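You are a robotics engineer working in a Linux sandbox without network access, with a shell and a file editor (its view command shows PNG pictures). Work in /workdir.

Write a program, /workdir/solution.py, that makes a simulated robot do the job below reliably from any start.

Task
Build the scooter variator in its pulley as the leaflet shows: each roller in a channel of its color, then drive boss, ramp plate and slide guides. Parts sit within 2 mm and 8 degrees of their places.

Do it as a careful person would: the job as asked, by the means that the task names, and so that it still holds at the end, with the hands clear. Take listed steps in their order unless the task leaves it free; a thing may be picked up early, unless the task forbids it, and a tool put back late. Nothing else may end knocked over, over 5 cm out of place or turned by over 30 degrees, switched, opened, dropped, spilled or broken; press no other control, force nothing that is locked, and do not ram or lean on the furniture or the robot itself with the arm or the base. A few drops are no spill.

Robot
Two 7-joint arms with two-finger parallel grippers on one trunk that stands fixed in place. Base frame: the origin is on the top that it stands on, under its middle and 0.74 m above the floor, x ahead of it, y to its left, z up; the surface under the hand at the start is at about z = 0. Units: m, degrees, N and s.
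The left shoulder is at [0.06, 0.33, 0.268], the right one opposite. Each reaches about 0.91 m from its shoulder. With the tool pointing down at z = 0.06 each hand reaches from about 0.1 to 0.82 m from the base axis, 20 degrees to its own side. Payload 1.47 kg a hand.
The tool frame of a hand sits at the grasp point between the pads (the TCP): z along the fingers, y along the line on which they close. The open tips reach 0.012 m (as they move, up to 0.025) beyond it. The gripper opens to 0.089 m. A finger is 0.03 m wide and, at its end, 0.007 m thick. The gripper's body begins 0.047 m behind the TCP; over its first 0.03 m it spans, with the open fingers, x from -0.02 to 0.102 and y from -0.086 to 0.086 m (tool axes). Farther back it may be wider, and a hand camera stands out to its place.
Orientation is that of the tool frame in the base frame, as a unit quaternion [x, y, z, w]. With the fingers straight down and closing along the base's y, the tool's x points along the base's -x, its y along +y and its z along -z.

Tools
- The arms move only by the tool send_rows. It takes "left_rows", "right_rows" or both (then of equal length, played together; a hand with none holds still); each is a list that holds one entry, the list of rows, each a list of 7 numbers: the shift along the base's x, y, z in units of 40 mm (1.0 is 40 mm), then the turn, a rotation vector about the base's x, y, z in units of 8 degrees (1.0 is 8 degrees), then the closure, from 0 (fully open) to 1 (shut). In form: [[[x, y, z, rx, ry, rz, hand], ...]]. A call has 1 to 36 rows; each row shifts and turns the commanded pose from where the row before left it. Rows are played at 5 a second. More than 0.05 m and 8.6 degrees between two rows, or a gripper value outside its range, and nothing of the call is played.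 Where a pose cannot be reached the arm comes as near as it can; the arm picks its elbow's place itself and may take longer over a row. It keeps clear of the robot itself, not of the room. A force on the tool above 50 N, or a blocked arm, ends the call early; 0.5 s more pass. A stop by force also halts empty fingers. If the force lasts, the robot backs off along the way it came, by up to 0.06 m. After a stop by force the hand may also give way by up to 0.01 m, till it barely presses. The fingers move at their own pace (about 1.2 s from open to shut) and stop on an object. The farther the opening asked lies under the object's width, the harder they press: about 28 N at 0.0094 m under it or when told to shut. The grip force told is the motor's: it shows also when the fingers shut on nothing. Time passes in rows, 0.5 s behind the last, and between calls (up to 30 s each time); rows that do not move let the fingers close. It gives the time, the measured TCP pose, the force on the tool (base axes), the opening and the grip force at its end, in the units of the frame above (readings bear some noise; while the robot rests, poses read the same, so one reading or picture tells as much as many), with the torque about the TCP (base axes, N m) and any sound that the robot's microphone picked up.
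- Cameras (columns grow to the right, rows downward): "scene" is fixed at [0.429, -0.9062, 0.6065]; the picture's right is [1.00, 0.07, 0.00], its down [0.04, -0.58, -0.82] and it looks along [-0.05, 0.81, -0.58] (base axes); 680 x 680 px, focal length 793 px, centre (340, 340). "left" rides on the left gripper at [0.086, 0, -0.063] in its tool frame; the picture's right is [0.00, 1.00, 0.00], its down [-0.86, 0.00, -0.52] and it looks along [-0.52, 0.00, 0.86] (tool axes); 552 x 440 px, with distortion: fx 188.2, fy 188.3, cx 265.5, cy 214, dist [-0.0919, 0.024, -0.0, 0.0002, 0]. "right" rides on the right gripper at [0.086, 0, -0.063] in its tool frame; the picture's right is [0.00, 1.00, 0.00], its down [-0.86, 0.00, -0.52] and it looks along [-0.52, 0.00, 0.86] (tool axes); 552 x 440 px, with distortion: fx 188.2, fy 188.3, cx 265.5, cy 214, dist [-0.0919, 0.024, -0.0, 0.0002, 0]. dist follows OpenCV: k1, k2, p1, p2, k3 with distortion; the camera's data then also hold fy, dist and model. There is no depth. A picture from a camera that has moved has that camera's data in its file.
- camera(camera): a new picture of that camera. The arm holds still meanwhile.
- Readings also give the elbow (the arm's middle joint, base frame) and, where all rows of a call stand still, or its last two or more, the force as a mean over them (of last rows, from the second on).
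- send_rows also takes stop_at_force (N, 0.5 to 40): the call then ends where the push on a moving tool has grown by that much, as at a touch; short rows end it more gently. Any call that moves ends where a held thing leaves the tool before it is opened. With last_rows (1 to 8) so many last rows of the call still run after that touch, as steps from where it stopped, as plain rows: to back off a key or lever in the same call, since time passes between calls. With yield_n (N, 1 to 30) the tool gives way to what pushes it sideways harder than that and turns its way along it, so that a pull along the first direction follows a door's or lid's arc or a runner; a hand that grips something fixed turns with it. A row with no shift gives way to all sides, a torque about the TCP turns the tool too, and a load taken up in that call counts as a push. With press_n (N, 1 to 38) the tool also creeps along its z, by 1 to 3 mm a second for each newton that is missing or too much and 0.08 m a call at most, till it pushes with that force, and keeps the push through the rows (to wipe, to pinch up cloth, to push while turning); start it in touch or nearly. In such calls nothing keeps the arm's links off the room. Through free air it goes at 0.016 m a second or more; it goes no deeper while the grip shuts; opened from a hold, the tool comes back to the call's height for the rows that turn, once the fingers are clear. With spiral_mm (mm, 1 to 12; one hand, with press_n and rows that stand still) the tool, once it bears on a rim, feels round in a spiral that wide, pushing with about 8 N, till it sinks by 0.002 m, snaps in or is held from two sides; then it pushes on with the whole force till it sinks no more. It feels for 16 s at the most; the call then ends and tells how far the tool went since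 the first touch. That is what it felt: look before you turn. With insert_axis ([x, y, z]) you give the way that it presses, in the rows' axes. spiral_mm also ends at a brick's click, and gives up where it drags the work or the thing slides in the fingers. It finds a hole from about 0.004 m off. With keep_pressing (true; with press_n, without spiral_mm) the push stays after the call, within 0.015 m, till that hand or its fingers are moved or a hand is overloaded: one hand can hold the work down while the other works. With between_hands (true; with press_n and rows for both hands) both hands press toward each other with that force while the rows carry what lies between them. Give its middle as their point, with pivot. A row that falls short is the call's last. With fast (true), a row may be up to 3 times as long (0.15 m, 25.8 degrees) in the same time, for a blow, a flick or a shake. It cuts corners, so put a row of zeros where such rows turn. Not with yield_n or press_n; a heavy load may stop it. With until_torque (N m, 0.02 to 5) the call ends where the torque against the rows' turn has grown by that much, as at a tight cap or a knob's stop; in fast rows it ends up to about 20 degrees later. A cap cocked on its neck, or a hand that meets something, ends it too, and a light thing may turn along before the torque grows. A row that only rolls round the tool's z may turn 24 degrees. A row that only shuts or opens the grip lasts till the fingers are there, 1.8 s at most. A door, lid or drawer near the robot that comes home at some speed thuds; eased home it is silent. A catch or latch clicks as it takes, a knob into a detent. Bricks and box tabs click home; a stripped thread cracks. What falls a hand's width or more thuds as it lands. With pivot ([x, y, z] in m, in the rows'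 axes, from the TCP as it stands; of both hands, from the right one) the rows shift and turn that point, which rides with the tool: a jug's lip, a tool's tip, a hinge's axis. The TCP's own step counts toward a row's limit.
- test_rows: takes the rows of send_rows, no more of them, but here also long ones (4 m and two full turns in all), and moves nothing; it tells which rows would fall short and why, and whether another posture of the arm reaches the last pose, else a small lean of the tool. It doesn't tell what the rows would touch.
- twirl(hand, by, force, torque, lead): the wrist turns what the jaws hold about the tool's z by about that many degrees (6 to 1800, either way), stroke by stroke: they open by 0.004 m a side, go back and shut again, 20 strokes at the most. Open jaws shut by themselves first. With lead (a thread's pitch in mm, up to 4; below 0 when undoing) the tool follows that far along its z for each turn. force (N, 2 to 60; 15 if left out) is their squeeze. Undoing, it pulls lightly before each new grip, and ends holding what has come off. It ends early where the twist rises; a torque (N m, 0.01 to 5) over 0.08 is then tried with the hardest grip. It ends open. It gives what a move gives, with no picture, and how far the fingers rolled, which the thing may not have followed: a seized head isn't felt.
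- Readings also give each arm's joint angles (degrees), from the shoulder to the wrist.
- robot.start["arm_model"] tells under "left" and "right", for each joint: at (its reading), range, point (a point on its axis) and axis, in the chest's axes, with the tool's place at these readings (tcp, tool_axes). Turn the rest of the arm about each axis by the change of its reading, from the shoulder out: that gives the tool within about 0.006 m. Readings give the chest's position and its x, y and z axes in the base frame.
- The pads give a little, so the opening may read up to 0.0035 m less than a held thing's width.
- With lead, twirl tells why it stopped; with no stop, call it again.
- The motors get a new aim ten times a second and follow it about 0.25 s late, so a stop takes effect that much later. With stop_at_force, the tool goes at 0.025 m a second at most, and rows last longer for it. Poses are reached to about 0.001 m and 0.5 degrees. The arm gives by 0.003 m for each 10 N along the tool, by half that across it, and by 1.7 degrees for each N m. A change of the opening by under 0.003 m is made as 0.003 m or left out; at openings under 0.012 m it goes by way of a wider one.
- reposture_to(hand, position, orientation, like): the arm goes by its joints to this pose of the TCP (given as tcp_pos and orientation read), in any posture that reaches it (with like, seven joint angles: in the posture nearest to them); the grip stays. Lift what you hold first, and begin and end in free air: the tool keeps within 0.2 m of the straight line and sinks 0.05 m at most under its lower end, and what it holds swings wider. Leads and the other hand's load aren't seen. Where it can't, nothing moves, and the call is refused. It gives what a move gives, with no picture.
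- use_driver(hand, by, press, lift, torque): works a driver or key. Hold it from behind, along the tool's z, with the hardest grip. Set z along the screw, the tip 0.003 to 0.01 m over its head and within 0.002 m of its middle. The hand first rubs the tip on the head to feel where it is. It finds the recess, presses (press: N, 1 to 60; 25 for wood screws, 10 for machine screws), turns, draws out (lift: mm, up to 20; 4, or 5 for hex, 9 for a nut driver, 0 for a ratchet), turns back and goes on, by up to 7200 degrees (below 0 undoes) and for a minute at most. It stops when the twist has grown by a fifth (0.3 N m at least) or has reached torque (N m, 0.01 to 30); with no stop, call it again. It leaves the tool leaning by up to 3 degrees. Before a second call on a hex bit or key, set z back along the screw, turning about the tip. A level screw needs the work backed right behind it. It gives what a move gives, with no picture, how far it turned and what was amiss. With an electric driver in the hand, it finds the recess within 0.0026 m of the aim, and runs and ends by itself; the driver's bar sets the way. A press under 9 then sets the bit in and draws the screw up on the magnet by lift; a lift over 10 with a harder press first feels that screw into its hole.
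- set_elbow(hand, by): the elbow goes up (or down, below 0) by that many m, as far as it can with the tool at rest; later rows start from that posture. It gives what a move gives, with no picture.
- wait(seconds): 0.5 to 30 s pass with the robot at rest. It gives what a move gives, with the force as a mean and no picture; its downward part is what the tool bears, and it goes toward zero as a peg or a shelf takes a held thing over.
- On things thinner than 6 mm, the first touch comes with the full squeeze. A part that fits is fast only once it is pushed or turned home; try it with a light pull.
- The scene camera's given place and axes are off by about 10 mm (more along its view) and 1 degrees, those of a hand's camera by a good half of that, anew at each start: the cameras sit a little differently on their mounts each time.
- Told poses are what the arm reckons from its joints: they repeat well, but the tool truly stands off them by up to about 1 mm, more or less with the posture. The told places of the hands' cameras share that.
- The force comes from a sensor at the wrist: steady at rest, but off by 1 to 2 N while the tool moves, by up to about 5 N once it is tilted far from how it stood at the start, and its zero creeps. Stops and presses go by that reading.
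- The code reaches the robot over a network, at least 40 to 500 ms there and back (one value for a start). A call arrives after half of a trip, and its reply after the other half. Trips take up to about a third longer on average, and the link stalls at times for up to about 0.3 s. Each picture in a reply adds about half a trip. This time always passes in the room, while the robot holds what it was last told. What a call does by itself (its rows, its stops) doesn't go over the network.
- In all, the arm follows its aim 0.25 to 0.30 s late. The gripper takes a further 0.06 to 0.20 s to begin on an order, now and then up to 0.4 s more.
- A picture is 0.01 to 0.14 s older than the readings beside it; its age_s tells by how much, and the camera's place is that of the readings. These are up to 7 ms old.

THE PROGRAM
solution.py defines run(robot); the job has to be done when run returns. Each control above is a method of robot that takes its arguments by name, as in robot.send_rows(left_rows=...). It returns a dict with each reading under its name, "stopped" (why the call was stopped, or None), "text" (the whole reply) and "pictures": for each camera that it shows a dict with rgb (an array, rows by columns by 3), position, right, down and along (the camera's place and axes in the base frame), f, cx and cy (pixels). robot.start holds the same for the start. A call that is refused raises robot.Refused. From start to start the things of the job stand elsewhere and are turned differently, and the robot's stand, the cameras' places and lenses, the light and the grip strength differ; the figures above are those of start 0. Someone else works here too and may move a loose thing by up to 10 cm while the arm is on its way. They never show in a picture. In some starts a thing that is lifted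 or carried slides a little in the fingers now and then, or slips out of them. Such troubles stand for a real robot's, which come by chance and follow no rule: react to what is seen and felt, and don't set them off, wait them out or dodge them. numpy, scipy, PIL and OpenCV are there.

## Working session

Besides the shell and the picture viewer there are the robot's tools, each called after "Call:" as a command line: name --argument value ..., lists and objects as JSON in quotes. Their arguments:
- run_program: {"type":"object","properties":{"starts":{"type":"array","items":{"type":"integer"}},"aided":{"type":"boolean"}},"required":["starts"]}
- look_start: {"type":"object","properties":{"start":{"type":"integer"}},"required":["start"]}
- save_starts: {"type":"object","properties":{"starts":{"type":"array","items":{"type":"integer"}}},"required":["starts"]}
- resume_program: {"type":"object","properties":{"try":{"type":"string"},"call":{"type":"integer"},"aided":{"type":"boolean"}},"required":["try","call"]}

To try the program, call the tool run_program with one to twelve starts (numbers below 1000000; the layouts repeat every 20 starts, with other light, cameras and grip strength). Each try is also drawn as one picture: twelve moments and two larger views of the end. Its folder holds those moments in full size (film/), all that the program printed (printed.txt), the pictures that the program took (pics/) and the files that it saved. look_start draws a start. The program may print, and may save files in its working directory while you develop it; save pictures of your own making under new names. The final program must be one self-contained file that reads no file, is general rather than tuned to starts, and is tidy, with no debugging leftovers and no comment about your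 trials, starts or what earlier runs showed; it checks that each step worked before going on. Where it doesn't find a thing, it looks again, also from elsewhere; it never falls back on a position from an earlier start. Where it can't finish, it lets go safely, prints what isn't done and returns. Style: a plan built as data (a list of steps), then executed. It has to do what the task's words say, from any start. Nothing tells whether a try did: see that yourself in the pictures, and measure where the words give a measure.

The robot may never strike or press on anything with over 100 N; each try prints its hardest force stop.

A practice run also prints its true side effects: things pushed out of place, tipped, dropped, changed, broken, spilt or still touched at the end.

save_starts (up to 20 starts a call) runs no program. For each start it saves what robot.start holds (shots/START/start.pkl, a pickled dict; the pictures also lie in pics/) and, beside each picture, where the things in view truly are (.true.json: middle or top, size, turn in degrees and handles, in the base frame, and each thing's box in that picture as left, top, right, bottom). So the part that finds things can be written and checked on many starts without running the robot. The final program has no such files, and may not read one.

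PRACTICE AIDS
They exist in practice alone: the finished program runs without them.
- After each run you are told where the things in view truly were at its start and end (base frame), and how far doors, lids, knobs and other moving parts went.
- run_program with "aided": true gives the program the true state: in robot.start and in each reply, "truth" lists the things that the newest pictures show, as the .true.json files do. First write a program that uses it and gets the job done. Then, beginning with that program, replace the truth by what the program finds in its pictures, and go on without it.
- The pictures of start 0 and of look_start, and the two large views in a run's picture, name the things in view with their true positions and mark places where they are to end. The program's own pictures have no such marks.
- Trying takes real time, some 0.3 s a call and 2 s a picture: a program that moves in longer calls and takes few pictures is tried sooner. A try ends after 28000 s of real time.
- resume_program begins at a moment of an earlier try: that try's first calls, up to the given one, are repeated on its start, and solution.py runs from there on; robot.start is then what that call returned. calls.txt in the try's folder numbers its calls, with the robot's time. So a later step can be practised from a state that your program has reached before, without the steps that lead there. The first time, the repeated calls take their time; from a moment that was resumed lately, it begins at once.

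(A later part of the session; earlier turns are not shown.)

```bash
cd /workdir && sed -n 270,300p src/60_shop.py; cat src/10_base.py src/30_room.py src/40_hand.py
```

```text
                self.mark(step, boss_sits(view, sector) if step.kind is BOSS else roller_sits(view, sector, step.kind))

        strays = [(GUIDE, frame(origin=0.003 * UP) @ self.seats(step)[0]) for step in taken if step not in self.done]
        if plates and Step(PLATE) not in self.done:
            strays = [(PLATE, plates[0])]
        for kind in (GUIDE,) if Step(PLATE) in self.done else () if plates else (RED, YELLOW):
            seated = [carry(self.sector(step), [SEATED_RADIUS[kind.shape], 0, 0])
                      for step in [*self.done, *taken] if step.kind is kind]
            strays += [(kind, where) for where in lumps(view, kind, self.pulley)
                       if all(norm((where[:3, 3] - place)[:2]) > 0.009 for place in seated)]
        earlier = [part for part in self.parts if part.astray]
        self.parts = [part for part in self.parts if not part.astray]
        for kind, where in strays:
            same = [part for part in earlier if norm(part.position - where[:3, 3]) < 0.005]
            self.parts += same[:1] or [Part(kind, where[:3, 3], 0.0, where, astray=True)]
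            print("    astray", kind.name, (carry(np.linalg.inv(pulley_frame(self.pulley)), where[:3, 3]) * 1000).round(1))  # dbg

    # ------------------------------------------------------------ planning

    def endings(self, hand, step, load, start):
        """For each way of seating the load: the hand's pose and its merit, nan if out of reach."""
        poses = np.array([load.pose_for(seat) for seat in self.seats(step)])
        poses[:, 2] += FINGER_HALF_WIDTH * np.sin(np.radians(abs(poses[:, 4])))
        ease = self.ease(hand, poses)
        merit = ease - abs(poses[:, 4]) / 15 - abs(hand.roll(poses) - hand.roll(start)) / 600
        return poses, np.where(ease > 0, merit, np.nan)

    def grasps(self, hand, step, part, direct):
        """The hand's grasps of a part with their merits, the best first.

        Direct ones lead straight to the seat; the others set it down better first."""
"""Builds the scooter variator: rollers, drive boss, ramp plate, slide guides.

The hand cameras find every part by fitting its shape to the pictures; the pulley's colour
marks calibrate them. Lengths are in metres, angles in degrees, all in the base frame.
"""
import itertools
from collections import Counter
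from contextlib import suppress
from dataclasses import dataclass, field, replace
from functools import cached_property

import cv2
import numpy as np
from scipy.ndimage import map_coordinates
from scipy.optimize import least_squares
from scipy.spatial.transform import Rotation

MM = 0.001
UP = np.array([0.0, 0.0, 1.0])
HANDS = ("left", "right")


class Failed(Exception):
    """A step could not be carried out."""


class NoWay(Failed):
    """A hand cannot get where it should."""


class Dropped(Failed):
    """A part has left the fingers."""


# ---------------------------------------------------------------- geometry

def turn(axis, degrees):
    """Rotation matrix (or a stack of them) about the axis 'x', 'y' or 'z'."""
    angle = np.radians(np.asarray(degrees, float))
    k = "xyz".index(axis)
    i, j = (k + 1) % 3, (k + 2) % 3
    matrix = np.zeros(angle.shape + (3, 3))
    matrix[..., k, k] = 1
    matrix[..., i, i] = matrix[..., j, j] = np.cos(angle)
    matrix[..., j, i] = np.sin(angle)
    matrix[..., i, j] = -np.sin(angle)
    return matrix


def wrap(degrees, period=360):
    return (degrees + period / 2) % period - period / 2


def bearing(vector):
    vector = np.asarray(vector)
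    return np.degrees(np.arctan2(vector[..., 1], vector[..., 0]))


def norm(vector):
    return np.linalg.norm(vector, axis=-1)


def polar(radius, degrees, z=0.0):
    radius, angle, z = np.broadcast_arrays(radius, np.radians(degrees), z)
    return np.stack([radius * np.cos(angle), radius * np.sin(angle), z], -1)


def ring(radius, z, count):
    return polar(radius, np.arange(count) * 360 / count, z)


def lattice(*axes):
    """All combinations of the values on the axes, one to a row."""
    return np.stack(np.meshgrid(*axes, indexing="ij"), -1).reshape(-1, len(axes)).astype(float)


def span(half, step):
    return np.arange(-half, half + step / 2, step)


def placed(points, spots):
    """The points, set down at each spot (x, y, yaw)."""
    spots = np.asarray(spots, float)
    return points @ np.swapaxes(turn("z", spots[..., 2]), -1, -2) + (spots * [1, 1, 0])[..., None, :]


# ---------------------------------------------------------------- the room

LEAFLET_HALF_WIDTH, LEAFLET_HALF_DEPTH, LEAFLET_HEIGHT, LEAFLET_LEAN = 0.21, 0.0965, 0.265, 0.60


def leaflet_face(across, heights):
    across, z = lattice(across, heights).T
    return np.column_stack([across, z * LEAFLET_LEAN - LEAFLET_HALF_DEPTH, z])


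def find_leaflet(views):
    """The leaflet's spot (x, y, yaw) and how well it fits."""
    def pattern(gap):
        across, heights = span(0.2, 0.04), np.linspace(0.03, 0.23, 4)
        inner, outer = LEAFLET_HALF_WIDTH - gap, LEAFLET_HALF_WIDTH + gap
        front = leaflet_face(across, [0]) - [0, gap, 0]
        return [(leaflet_face(across, [gap]), "paper", 1), (front, "mat", 1),
                (leaflet_face([-inner, inner], heights), "paper", 1),
                (leaflet_face([-outer, outer], heights), "paper", -1),
                (leaflet_face(across[::2], [LEAFLET_HEIGHT - gap]), "paper", 0.5),
                (leaflet_face(across[::2], [LEAFLET_HEIGHT + gap]), "paper", -0.5)]

    spots = lattice(np.arange(0.3, 0.85, 0.025), span(0.6, 0.025), np.arange(-180, 1, 7.5))
    spot, score = best_match(views, pattern(0.02), spots)
    for gap, step in ((0.012, 0.008), (0.007, 0.003)):
        near = lattice(span(4 * step, step), span(4 * step, step), span(800 * step, 200 * step))
        spot, score = best_match(views, pattern(gap), spot + near)
    return spot, score


def mat_points(view):
    """Points on the outline of the bare mat, as far as the view shows it clearly."""
    mat = cv2.morphologyEx((view.looks["mat"] > 0.5).astype(np.uint8), cv2.MORPH_OPEN, np.ones((9, 9)))
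    count, labels, stats, _ = cv2.connectedComponentsWithStats(mat)
    if count < 2:
        return np.zeros((0, 2))
    rows, columns = np.nonzero((labels == 1 + stats[1:, cv2.CC_STAT_AREA].argmax())[::3, ::3])
    points = view.at_height(np.column_stack([columns, rows]) * 3, 0.0)
    return points[norm(points - view.position) < 2.6 * view.position[2], :2]


SHOULDERS = {"left": np.array([0.06, 0.33, 0.268]), "right": np.array([0.06, -0.33, 0.268])}
ROBOT_POSTS = [(0.06, 0.33, 0.062, 0.33), (0.06, -0.33, 0.062, 0.33), (0.0, 0.0, 0.05, 0.12)]
CLUTTER_DEPTH, CLUTTER_HEIGHT = 0.17, 0.21


class Room:
    """What the hands keep clear of. Behind the leaflet, all beyond the mat seen so far is wall."""

    def __init__(self, leaflet):
        self.from_leaflet = frame(turn("z", leaflet[2]), [*leaflet[:2], 0])
        self.backward = polar(1, leaflet[2] + 90 + span(9, 3))
        feet = carry(self.from_leaflet, lattice([-LEAFLET_HALF_WIDTH, LEAFLET_HALF_WIDTH], [LEAFLET_HALF_DEPTH], [0]))
        self.depths = (feet @ self.backward.T).max(0)

    def note_mat(self, view):
        self.depths = np.maximum(self.depths, (mat_points(view) @ self.backward[:, :2].T).max(0, initial=-1))

    def wall_gap(self, points):
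        return (self.depths - points @ self.backward.T).min(-1)

    def leaflet_gap(self, points):
        across, back, z = np.moveaxis(carry(np.linalg.inv(self.from_leaflet), points), -1, 0)
        face = (z * LEAFLET_LEAN - LEAFLET_HALF_DEPTH - back) / np.hypot(1, LEAFLET_LEAN)
        gaps = np.stack([abs(across) - LEAFLET_HALF_WIDTH, face, z - LEAFLET_HEIGHT], -1)
        return np.where(gaps.max(-1) > 0, norm(gaps.clip(0)), gaps.max(-1))

    def gap(self, points, posts=()):
        """The room to spare round each point. posts are upright cylinders: (x, y, radius, top)."""
        wall, z = self.wall_gap(points), points[..., 2]
        posts = np.array([*ROBOT_POSTS, *posts])
        beside = norm(points[..., None, :2] - posts[:, :2]) - posts[:, 2]
        return np.minimum.reduce([z, wall - 0.03, np.maximum(wall - CLUTTER_DEPTH, z - CLUTTER_HEIGHT),
                                  self.leaflet_gap(points) - 0.015,
                                  np.maximum(beside, z[..., None] - posts[:, 3]).min(-1)])


# ---------------------------------------------------------------- moving a hand
# A pose is (x, y, z, yaw, lean): the TCP, the heading in which the camera looks, and the
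# tool's turn from upright about the line on which the fingers close.

DOWN = np.diag([-1.0, 1.0, -1.0])
FULL_OPENING, FINGER_HALF_WIDTH, CARRY_Z = 0.089, 0.015, 0.071
HAND_BALLS = np.array([
    (0, 0, -0.07, 0.028), (0, 0.035, -0.07, 0.028), (0, -0.035, -0.07, 0.028),
    (0, 0.02, -0.105, 0.04), (0, -0.02, -0.105, 0.04), (0, 0, -0.15, 0.046), (0, 0, -0.2, 0.048),
    (0, 0, -0.25, 0.052), (0.088, 0, -0.068, 0.024), (0.06, 0, -0.09, 0.014),
    (-0.042, 0.015, -0.09, 0.027), (-0.042, -0.015, -0.09, 0.027)])


def tool_axes(poses):
    return turn("z", poses[..., 3]) @ DOWN @ turn("y", poses[..., 4])


def tool_frame(pose):
    return frame(tool_axes(pose), pose[:3])


def pose_of(tool):
    yaw = bearing(tool[:3, 1]) - 90
    return np.r_[tool[:3, 3], wrap(yaw), np.degrees(np.arctan2(-tool[:3, 2] @ polar(1, yaw), -tool[2, 2]))]


def raised(pose, by):
    return pose + [0, 0, by, 0, 0]


def hand_balls(opening):
    """Balls (x, y, z, radius) in the tool frame that together cover the hand."""
    pad, tip = opening / 2, finger_reach(opening)
    finger = [(x, pad + radius, tip - back, radius)
              for radius, back, count in ((0.0035, 0.003, 6), (0.0045, 0.011, 5), (0.007, 0.019, 3), (0.008, 0.032, 2))
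              for x in np.linspace(-1, 1, count) * (FINGER_HALF_WIDTH - radius)] + [(0, pad + 0.018, tip - 0.055, 0.017)]
    return np.vstack([HAND_BALLS, finger, np.multiply(finger, [1, -1, 1, 1])])


def ball_centres(poses, balls):
    return poses[..., None, :3] + balls[:, :3] @ np.swapaxes(tool_axes(poses), -1, -2)


def in_steps(poses, step, degrees):
    """The way through the poses, from the first on, in steps no longer than these."""
    result = []
    for start, end in zip(poses, poses[1:]):
        change = np.r_[end[:3] - start[:3], wrap(end[3:] - start[3:])]
        count = int(np.ceil(max(norm(change[:3]) / step, norm(change[3:]) / degrees, 1)))
        result.append(start + change * np.arange(1, count + 1)[:, None] / count)
    return np.vstack(result)


def arc(centre, start, end, longer=False, least=0.0, most=np.inf):
    """Points from start to end that wind round the centre, within these radii between the ends."""
    offsets = np.array([start, end]) - centre
    first, sweep = bearing(offsets[0]), wrap(bearing(offsets[1]) - bearing(offsets[0]))
    sweep -= longer * np.copysign(360, sweep)
    share = np.linspace(0, 1, max(5, int(abs(sweep) / 25) + 2))
    radii = norm(offsets[0]) * (1 - share) + norm(offsets[1]) * share
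    radii[1:-1] = radii[1:-1].clip(least, most)
    return centre + polar(radii, first + sweep * share)[:, :2]


class Hand:
    def __init__(self, robot, side):
        self.robot, self.side, self.shoulder = robot, side, SHOULDERS[side]
        self.mount, self.calibrated = np.zeros(6), False
        self.closure = 0.0
        self.load = None        # the Load between the fingers
        self.read(robot.start)

    def read(self, reply):
        orientation = Rotation.from_quat(reply[f"{self.side}_orientation"])
        self.tool = frame(orientation.as_matrix(), reply[f"{self.side}_tcp_pos"])
        self.pose = pose_of(self.tool)
        self.opening = reply[f"{self.side}_gripper_width"]
        self.force = np.array(reply[f"{self.side}_wrist_force"])  # dbg
        if self.load and (self.opening < 0.006 or "left the tool" in (reply["stopped"] or "")):
            name, self.load = self.load.kind.name, None
            raise Dropped(f"the {name} slipped out of the fingers")

    def view_in(self, reply):
        return View(reply["pictures"][self.side], self.mount, self.tool, self.opening)

    def look(self):
        return self.view_in(self.robot.camera(camera=self.side))

    def rows(self, poses):
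        axes = Rotation.from_matrix(np.concatenate([[self.tool[:3, :3]], tool_axes(poses)]))
        shifts = np.diff(np.vstack([self.pose[:3], poses[:, :3]]), axis=0) / 0.04
        turns = (axes[1:] * axes[:-1].inv()).as_rotvec(degrees=True) / 8
        return np.column_stack([shifts, turns, np.full(len(poses), self.closure)]).tolist()

    def send(self, rows, **options):
        """Plays the rows; returns why the robot stopped early, if it did."""
        for first in range(0, len(rows), 36):
            reply = self.robot.send_rows(**{f"{self.side}_rows": [rows[first:first + 36]]}, **options)
            self.read(reply)
            if reply["stopped"]:
                return reply["stopped"]

    def still(self, count):
        return [[0.0] * 6 + [self.closure]] * count

    def move(self, *poses, step=0.035, rest=1, **options):
        step = step if self.load is None else min(step, 0.02)
        return self.send(self.rows(in_steps([self.pose, *poses], step, 8)) + self.still(rest), **options)

    def feel_to(self, pose, force):
        """Moves slowly to the pose; returns whether a touch stopped it."""
        return bool(self.move(pose, step=0.003, rest=0, stop_at_force=force))

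    def home_in(self, pose):
        """Comes down on the pose in stages, each making up for what the last one missed."""
        for height in (0.006, 0.003, 0.0):
            self.move(raised(pose, height), step=0.015, rest=2)

    def set_opening(self, opening):
        self.closure = float(np.clip(1 - opening / FULL_OPENING, 0, 1))
        self.send(self.still(1))

    def reaches(self, poses):
        rows = self.rows(np.array(poses))
        return "every row is in reach" in self.robot.test_rows(**{f"{self.side}_rows": [rows]})["text"].lower()

    def facing(self, point):
        """The yaw at which the wrist is in the middle of its range over this point."""
        return bearing(point[:2] - self.shoulder[:2]) + 180

    def roll(self, poses):
        """The wrist's last joint, roughly: 0 has the camera on the side away from the shoulder."""
        return wrap(poses[..., 3] - bearing(poses[..., :3] - self.shoulder) - 180)

    def slack(self, poses):
        """How far the poses are from the arm's limits: below 0 is out of reach, 1 is easy."""
        axes = tool_axes(poses)
        along = axes[..., 2]
        inward = self.shoulder - (poses[..., :3] - 0.247 * along)
        aside = inward - (inward * along).sum(-1, keepdims=True) * along
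        stretch = norm(inward - 0.076 * aside / norm(aside)[..., None])
        roll = np.degrees(np.arccos(np.clip(-(axes[..., 0] * aside).sum(-1) / norm(aside), -1, 1)))
        return np.minimum.reduce([(stretch - 0.135) / 0.04, (0.642 - stretch) / 0.04, (156 - roll) / 40,
                                  (norm(aside) - 0.12) / 0.04, np.ones_like(roll)])

    def balls(self):
        balls = hand_balls(FULL_OPENING * (1 - self.closure) if self.load is None else self.opening)
        return balls if self.load is None else np.vstack([balls, self.load.balls()])

    def aloft(self, pose, z=CARRY_Z):
        """The pose, raised till all of the hand and its load is above z."""
        balls = self.balls()
        return raised(pose, max(0.0, z - (ball_centres(pose, balls)[:, 2] - balls[:, 3]).min()))

    def ways(self, start, goal, gate=None):
        """Ways that lead up, across and down to the goal: round the shoulder, or straight.

        With a gate (centre, radius), the first ones stay outside that circle for as long as they can."""
        for height in (CARRY_Z, 0.15, 0.29):
            ends = np.array([self.aloft(start, height), self.aloft(goal, height)])
            tracks = [arc(self.shoulder[:2], *ends[:, :2]), np.linspace(*ends[:, :2], 5),
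                      arc(self.shoulder[:2], *ends[:, :2], most=0.28)]
            if gate and height == CARRY_Z:
                centre, radius = gate
                entry = centre + polar(radius, bearing(goal[:2] - centre))[:2]
                tracks = [np.vstack([arc(centre, start[:2], entry, longer, radius), goal[:2]])
                          for longer in (False, True)] + tracks
            ends[:, 3] = self.roll(ends)
            for track in tracks:
                lengths = np.r_[0, np.cumsum(norm(np.diff(track, axis=0)) + 1e-6)]
                way = ends[0] + (ends[1] - ends[0]) * lengths[:, None] / lengths[-1]
                way[:, :2] = track
                way[:, 3] += bearing(way[:, :3] - self.shoulder) + 180
                yield np.vstack([way, goal])
```

```bash
cd /workdir && cat src/45_grips.py src/32_parts.py src/50_checks.py
```

```text
# ---------------------------------------------------------------- holding a part

@dataclass(frozen=True)
class Pinch:
    """A place where the pads can hold a part, in the part's frame."""
    width: float
    face: np.ndarray            # points midway between the two faces that the pads press on
    depth: float                # how far the finger tips go beyond the middle of these
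    line: tuple = None          # along which the fingers close; None is any line across the part's z
    collar: tuple = ()          # (radius, z) of rings that stand out beside the pads


def on_axis(low, high):
    return lattice([0], [0], np.linspace(low, high, 6)) * MM


# The first pinch of each shape is the one with which it is seated.
PINCHES = {
    "roller": [Pinch(0.015, np.vstack([ring(0.005, 0, 6), ring(0.008, 0, 12)]), 0.0, (0, 0, 1)),
               Pinch(0.020, on_axis(-6, 6), 0.003)],
    "boss": [Pinch(0.020, on_axis(38, 47), 0.0065, collar=((0.016, 0.034),)),
             Pinch(0.026, on_axis(4, 24), 0.004, collar=((0.016, 0.034),)),
             Pinch(0.032, on_axis(32.5, 34), 0.006)],
    "plate": [Pinch(0.032, on_axis(12, 17), 0.004, collar=((0.021, 0.009), (0.028, 0.009)))],
    "guide": [Pinch(0.017, lattice([-5, 0, 5], [0], [7, 10, 13]) * MM, 0.0035, (0, 1, 0)),
              Pinch(0.015, lattice([0], [-6, 0, 6], [7, 10, 13]) * MM, 0.0035, (1, 0, 0)),
              Pinch(0.015, lattice([-3, 1, 5], [-3.5, 3.5], [7.5]) * MM, 0.002, (0, 0, 1))],
}
LEANS = (-22, -12, 0, 12, 24, 36, 50)


@dataclass
class Load:
    kind: Kind
    where: np.ndarray   # the part's frame in the tool frame

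    @property
    def points(self):
        return carry(self.where, corners(self.kind.solids))

    def balls(self):
        return np.column_stack([self.points[::3], np.full(len(self.points[::3]), 0.001)])

    def pose_for(self, where):
        return pose_of(where @ np.linalg.inv(self.where))


@dataclass
class Grasp:
    pose: np.ndarray
    width: float
    opening: float


def load_of(kind, tool, where):
    """What a tool holds that has closed on a part. The pads centre it and square it up."""
    held = np.linalg.inv(tool) @ where
    if kind.shape == "roller" and abs(held[1, 2]) > 0.9:
        held[:3, :3], held[1, 3] = DOWN @ LYING, 0.0
    elif tilt_of(kind, where[2, 2]) < 3 and abs(tool[2, 2]) > 0.999:
        yaw = bearing(where[:3, 0]) - pose_of(tool)[3]
        held[:3, :3], held[1, 3] = DOWN @ turn("z", 90 * round(yaw / 90) if kind is GUIDE else yaw), 0.0
    return Load(kind, held)


def tilt_of(kind, rise):
    """How far a part is from the attitude in which it is seated, from the rise of its own z."""
    angle = np.degrees(np.arccos(np.clip(rise, -1, 1)))
    return abs(angle - 90) if kind.shape == "roller" else angle


def pinch_poses(kind, pinch, where, direct):
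    """The poses that put the pads on a pinch, and how much of its face each covers.

    The direct ones hold the part so that it can go straight into the pulley."""
    if pinch.line is None:
        upright = abs(where[2, 2]) > 0.96
        yaws = bearing(where[:3, 0 if upright else 2]) + np.arange(0, 360, 30 if upright else 180)
    else:
        line = where[:3, :3] @ pinch.line
        yaws = bearing(line) + np.array([90, -90] if abs(line[2]) < 0.45 else [])
    if not direct:
        choices = LEANS, span(0.008, 0.008), span(0.006, 0.003)
    elif kind.shape == "roller":
        choices = LEANS[:-1], [0], [0, -0.003]
    else:
        choices = [0], [0], [0]
    yaw, lean, aside, deeper = lattice(yaws, *choices).T
    reach, poses = finger_reach(pinch.width), np.column_stack([np.zeros((len(yaw), 3)), yaw, lean])
    axes = tool_axes(poses)
    offsets = np.column_stack([aside, 0 * aside, pinch.depth + deeper - reach])
    poses[:, :3] = carry(where, pinch.face.mean(0)) + np.einsum("nij,nj->ni", axes, offsets)

    def in_tool(points):
        return np.moveaxis((carry(where, points) - poses[:, None, :3]) @ axes, -1, 0)

    x, _, z = in_tool(pinch.face)
    cover = ((abs(x) < FINGER_HALF_WIDTH - 0.0015) & (z < reach - 0.0018)).mean(1)
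    for radius, height in pinch.collar:
        x, y, z = in_tool(ring(radius, height, 36))
        cover[((abs(x) < FINGER_HALF_WIDTH + 0.001) & (z < reach + 0.001) & (abs(y) > pinch.width / 2)).any(1)] = 0
    return poses[cover > 0.15], cover[cover > 0.15]


# ---------------------------------------------------------------- the seats

@dataclass(frozen=True)
class Seat:
    origin: tuple       # where the part's frame comes, for a seat at angle 0 in the pulley's frame
    turns: tuple        # its axes there, all alike by its symmetry
    entry: float        # the height above that from which it can touch the pulley
    force: float        # with which it is felt into place
    leeway: float       # how far above its place it may be let go


SEATS = {
    "roller": Seat((0.038, 0, 0.045), tuple(turn("z", flip) @ turn("y", lean) @ LYING
                                            for flip in (0, 180) for lean in (0, 12, -12)), 0.008, 4, 0.005),
    "boss": Seat((0, 0, 0.016), tuple(turn("z", range(0, 360, 30))), 0.033, 12, 0.018),
    "plate": Seat((0, 0, 0.0455), tuple(turn("z", FINS)), 0.017, 6, 0.0025),
    "guide": Seat((GUIDE_RADIUS, 0, 0.0487), (np.eye(3),), 0.014, 5, 0.0025),
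}


# ---------------------------------------------------------------- finding the parts

@dataclass(frozen=True)
class Kind:
    name: str
    shape: str
    material: str
    size: tuple         # least and greatest square root of the area that it covers in a picture
    middle: float       # the height at which it shows where it waits
    radius: float
    top: float

    @property
    def solids(self):
        return SHAPES[self.shape]

    def paint(self, view):
        """The image in which it stands out best."""
        return view.tints if self.shape in ("boss", "guide") else view.looks[self.material]


RED = Kind("red roller", "roller", "red", (0.011, 0.028), 0.020, 0.0115, 0.030)
YELLOW = Kind("yellow roller", "roller", "yellow", (0.011, 0.028), 0.020, 0.0115, 0.030)
BOSS = Kind("drive boss", "boss", "steel", (0.018, 0.048), 0.033, 0.016, 0.050)
PLATE = Kind("ramp plate", "plate", "gold", (0.045, 0.115), 0.009, 0.053, 0.019)
GUIDE = Kind("slide guide", "guide", "dark", (0.011, 0.031), 0.007, 0.011, 0.015)
KINDS = (PLATE, BOSS, RED, YELLOW, GUIDE)
DOUBTFUL = 1.5

LYING, REST_Z = turn("x", -90), 0.010
# How each shape can come to rest, the usual way first: (axes, headings that look different).
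ATTITUDES = {
    "roller": [(LYING, range(0, 180, 20)), (np.eye(3), [0])],
    "boss": [(np.eye(3), [0]), (turn("x", -84.7), range(0, 360, 20)), (turn("x", 180), [0])],
    "plate": [(np.eye(3), range(0, 120, 10))],
    "guide": [(turn(axis, angle), range(0, 360, 20))
              for axis, angle in (("x", 0), ("x", 180), ("x", 90), ("x", -90), ("y", 90), ("y", -90))],
}


@dataclass(eq=False)
class Part:
    kind: Kind
    position: np.ndarray
    doubt: float                # grows with the camera's distance and with an odd look
    where: np.ndarray = None    # its frame, once it has been examined
    astray: bool = False        # it lies on the pulley, out of its seat
    clutter: list = field(default_factory=list)
    refused: list = field(default_factory=list)     # the (hand, direct) ways that have failed on it
    tried: list = field(default_factory=list)       # and the headings from which they did

    @property
    def post(self):
        return (*self.position[:2], self.kind.radius, self.kind.top)


def blobs(view, kind):
    """The patches in a view that have the colour and size of this kind of part.

    But for the rollers on their rest, a patch is doubtful unless it stands alone on the mat."""
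    looks, square = view.looks, np.ones((3, 3))
    things = cv2.morphologyEx(np.uint8((looks["mat"] < 0.5) | ~view.clear), cv2.MORPH_CLOSE, square)
    _, thing_at, thing_stats, _ = cv2.connectedComponentsWithStats(things)
    mask = cv2.morphologyEx(np.uint8((looks[kind.material] > 0.5) & view.clear), cv2.MORPH_CLOSE, square)
    _, labels, stats, middles = cv2.connectedComponentsWithStats(mask)
    for k in np.flatnonzero(stats[1:, cv2.CC_STAT_AREA] >= 12) + 1:
        left, top, width, height, area = stats[k]
        ray, right, down = view.rays(middles[k] + [[0, 0], [1, 0], [0, 1]])
        position = view.at_height(middles[k], kind.middle)
        distance = norm(position - view.position)
        size = distance * np.sqrt(area * norm(np.cross(right - ray, down - ray)))
        if ray[2] > -0.4 or not kind.size[0] < size < kind.size[1] or (kind is BOSS and looks["grey"][labels == k].mean() < 0.1):
            continue
        around = position * [1, 1, 0] + ring(kind.radius + 0.016, 0.0, 16)
        own, mat = (np.nan_to_num(view.sample(looks[name], around)).mean()
                    for name in ("gold" if kind is YELLOW else kind.material, "mat"))
        whole = min(left, top, view.size[0] - left - width) > 0
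        alone = whole and area > 0.6 * thing_stats[thing_at[labels == k].max(), cv2.CC_STAT_AREA]
        if kind.shape == "roller" and own < 0.35:
            yield Part(kind, position, distance + 0.3 * (not whole))
        elif own < 0.4 and mat > 0.4:
            yield Part(kind, position, distance + (1 - mat) + DOUBTFUL * (not alone))


def crossing(views, points):
    """The point nearest to the lines of sight through these points, and how far they miss it."""
    ways = [(point - view.position) / norm(point - view.position) for view, point in zip(views, points)]
    across = [np.eye(3) - np.outer(way, way) for way in ways]
    point = np.linalg.solve(sum(across), sum(a @ view.position for a, view in zip(across, views)))
    return point, max(norm(a @ (point - view.position)) for a, view in zip(across, views))


def misfit_of(views, kind, where):
    compared = [Window(view, kind.paint(view), kind.solids, where, 7).compare(where, 1.3) for view in views]
    rest, whole = (sum((result[k] ** 2 + 1e-4).sum() + 1e-9 for result in compared) for k in (1, 2))
    return rest / whole


def refit(views, kind, where, tilting=False):
    freedoms = [shift([1, 0, 0]), shift([0, 1, 0]), shift(UP, 0.003)]
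    turns = [np.eye(3)[k] for k in range(3)] if tilting else [UP]
    if kind.shape in ("roller", "boss"):
        turns = list(where[:3, :2].T) if tilting else turns[:int(abs(where[2, 2]) < 0.99)]
    return fit_shape(views, kind.paint, kind.solids, where, freedoms + [spin(axis) for axis in turns])


def rested(kind, where):
    """The frame, moved down or up onto the mat or the rollers' rest if it is near one of them."""
    lowest = carry(where, corners(kind.solids))[:, 2].min()
    gap = min((lowest - z for z in ((0.0, REST_Z) if kind.shape == "roller" else (0.0,))), key=abs)
    return frame(origin=-gap * UP) @ where if gap < 0.004 else where


def identify(views, kind, centre):
    """The frame in which the part's shape fits the views best; the first looks down on it."""
    points, pixel = corners(kind.solids), views[0].project(centre)
    guesses = []
    for rank, (axes, headings) in enumerate(ATTITUDES[kind.shape]):
        turned = points @ axes.T
        middle, lowest = (turned.min(0) + turned.max(0)) / 2, turned[:, 2].min()
        resting = middle[2] - lowest
        for z, heading in lattice([resting] + [centre[2]] * int(centre[2] > resting + 0.004), headings):
            where = frame(turn("z", heading), views[0].at_height(pixel, z)) @ frame(axes, -middle)
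            guesses.append((misfit_of(views, kind, where), rank, where))
    guesses.sort(key=lambda guess: guess[0])
    usual = [guess for guess in guesses if guess[1] == 0][:3]
    fits = [(refit(views, kind, where), rank) for _, rank, where in usual + [g for g in guesses[:8] if g[1]]]
    print("    hypotheses", [(rank, round(float(fit.misfit), 3)) for fit, rank in fits])  # dbg
    level = min(fits, key=lambda pair: pair[0].misfit * (1.15 if pair[1] else 1))[0]
    tilted = refit(views, kind, level.where, tilting=True)
    tilt = np.degrees(np.arccos(np.clip(tilted.where[2, :3] @ level.where[2, :3], -1, 1)))
    print("    tilted", round(tilt, 1), round(float(tilted.misfit), 3))  # dbg
    return tilted if tilt > 7 and tilted.misfit < 0.8 * level.misfit else level


def clutter_round(views, kind, where):
    """Low posts for whatever lies or stands right next to a part."""
    points = carry(where, corners(kind.solids))
    cells = lattice(span(0.04, 0.004), span(0.04, 0.004), [0.008]) + points.mean(0) * [1, 1, 0]
    outline = cv2.convexHull(np.float32(views[0].project(points)))
    beside = [cv2.pointPolygonTest(outline, tuple(pixel), True) < -4 for pixel in views[0].project(cells)]
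    taken = np.all([view.sample(view.looks["mat"], cells) < 0.3 for view in views], 0)
    return [(x, y, 0.002, 0.012) for x, y, _ in cells[taken & beside]]


# ---------------------------------------------------------------- checking the work
# seat is a frame on the pulley's axis, at the mat's height, with x towards the part's place.

PLATE_TOP, GUIDE_TOP = 0.054, 0.0637
SEATED_RADIUS = {"roller": 0.030, "guide": GUIDE_RADIUS}
# For a part on the pulley: the height at which it shows, its least width, how far out it is
# looked for, and the height for its frame.
LUMPS = {"roller": (0.041, 0.0135, 0.062, 0.0415), "plate": (0.056, 0.04, 0.1, 0.047), "guide": (0.060, 0.0125, 0.056, 0.0515)}


def share(view, material, points):
    """How much of these points, as far as they are seen, shows the material."""
    values = view.sample(np.where(view.clear, view.looks[material], np.nan), points)
    return np.nansum(values) / max(np.isfinite(values).sum(), 1)


def covered(view, spot):
    return share(view, "gold", carry(pulley_frame(spot), ring(0.036, PLATE_TOP, 36))) > 0.6


def roller_sits(view, seat, kind):
    """Whether a roller lies at the foot of this channel, and between its walls."""
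    angle, across = lattice(np.radians([-48, -25, 0, 25]), [-0.005, 0, 0.005]).T
    top = carry(seat, np.column_stack([0.030 + 0.01 * np.sin(angle), across, 0.036 + 0.01 * np.cos(angle)]))
    walls = carry(seat, lattice([0.026, 0.030, 0.034], [-0.0105, 0.0105], [0.040]))
    shares = [share(view, kind.material, points) for points in (top[:3], top[3:], walls)]
    if not (shares[0] < 0.2 or (shares[0] > 0.8 and shares[1] > 0.7 and shares[2] < 0.15)): print("    roller?", np.round(shares, 2))  # dbg
    return shares[0] > 0.5 and shares[1] > 0.58 and shares[2] < 0.3


def boss_sits(view, seat):
    """Whether the boss's bright end, with its dark hole, shows over the bore."""
    hole, end = (np.median(view.sample(view.colours[..., 1], carry(seat, ring(radius, 0.066, 16))))
                 for radius in (0.003, 0.0078))
    if 0.7 < end / (2 * hole + 0.35) < 1.5: print("    boss?", hole, end)  # dbg
    return end > 2 * hole + 0.35


def plate_sits(view, spot):
    """Whether the plate's three notches lie round the fins."""
    plate, agreeing = fit_plate(view, pulley_frame(spot) @ frame(SEATS["plate"].turns[0], SEATS["plate"].origin))
    offsets = np.array(list(notch_offsets(spot, plate).values()))
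    print("    plate sits", agreeing, (offsets * 1000).round(2).tolist())  # dbg
    return agreeing >= 35 and abs(offsets).max() < 0.002


def notch_taken(view, seat):
    """Whether something hides the plate on both sides of this notch."""
    return share(view, "gold", carry(seat, lattice(GUIDE_RADIUS + span(0.004, 0.002), [-0.007, 0.007], [PLATE_TOP]))) < 0.4


def guide_misses(view, seat):
    """How far a guide's top edges show from their places, where the plate is behind them."""
    rows = [((GUIDE_RADIUS + x, side * 0.0085, GUIDE_TOP), (0, -side, 0), (1, 0, 0))
            for side in (-1, 1) for x in (-0.005, -0.0035, -0.002)]
    edges = Edges.repeated(rows, [0])
    eye = carry(np.linalg.inv(seat), view.position)
    shows, pixels, _ = edges.find(view, seat, 5)
    found = carry(np.linalg.inv(seat), view.at_height(pixels, seat[2, 3] + GUIDE_TOP))
    misses = np.where(shows, ((found - edges.points) * edges.outward).sum(1), 0.01)
    return np.median(misses[((eye - edges.points) * edges.outward).sum(1) > 0].reshape(-1, 3), axis=1)


def lumps(view, kind, spot):
    """The frames in which parts of this kind seem to lie on the pulley."""
    z, width, radius, origin = LUMPS[kind.shape]
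    mask, cell = view.looks[kind.material] * view.clear, 0.0005
    ticks = span(radius, cell)
    cells = carry(pulley_frame(spot), lattice(ticks, ticks, [z])).reshape(len(ticks), -1, 3)
    plan = np.uint8((view.sample(mask, cells) > 0.5) & (norm(cells[..., :2] - spot[:2]) < radius))
    plan = cv2.morphologyEx(plan, cv2.MORPH_CLOSE, np.ones((9, 9) if kind is GUIDE else (1, 1)))
    cv2.drawContours(plan, cv2.findContours(plan, cv2.RETR_EXTERNAL, cv2.CHAIN_APPROX_NONE)[0], -1, 1, -1)
    disc = cv2.getStructuringElement(cv2.MORPH_ELLIPSE, (int(width / cell) | 1,) * 2)
    count, labels = cv2.connectedComponents(cv2.morphologyEx(plan, cv2.MORPH_OPEN, disc))
    for k in range(1, count):
        centre = cells[labels == k, :2].mean(0)
        offsets = (cells[(cv2.dilate(np.uint8(labels == k), np.ones((9, 9))) & plan) > 0, :2] - centre) @ [1, 1j]
        heading = np.angle(-(offsets ** 4).sum(), True) / 4 if kind is GUIDE else np.angle((offsets ** 2).sum(), True) / 2
        if 0.018 < norm(centre - spot[:2]) < radius - 0.005 or kind is PLATE:
            yield frame(turn("z", heading) @ ATTITUDES[kind.shape][0][0], [*centre, origin])
```

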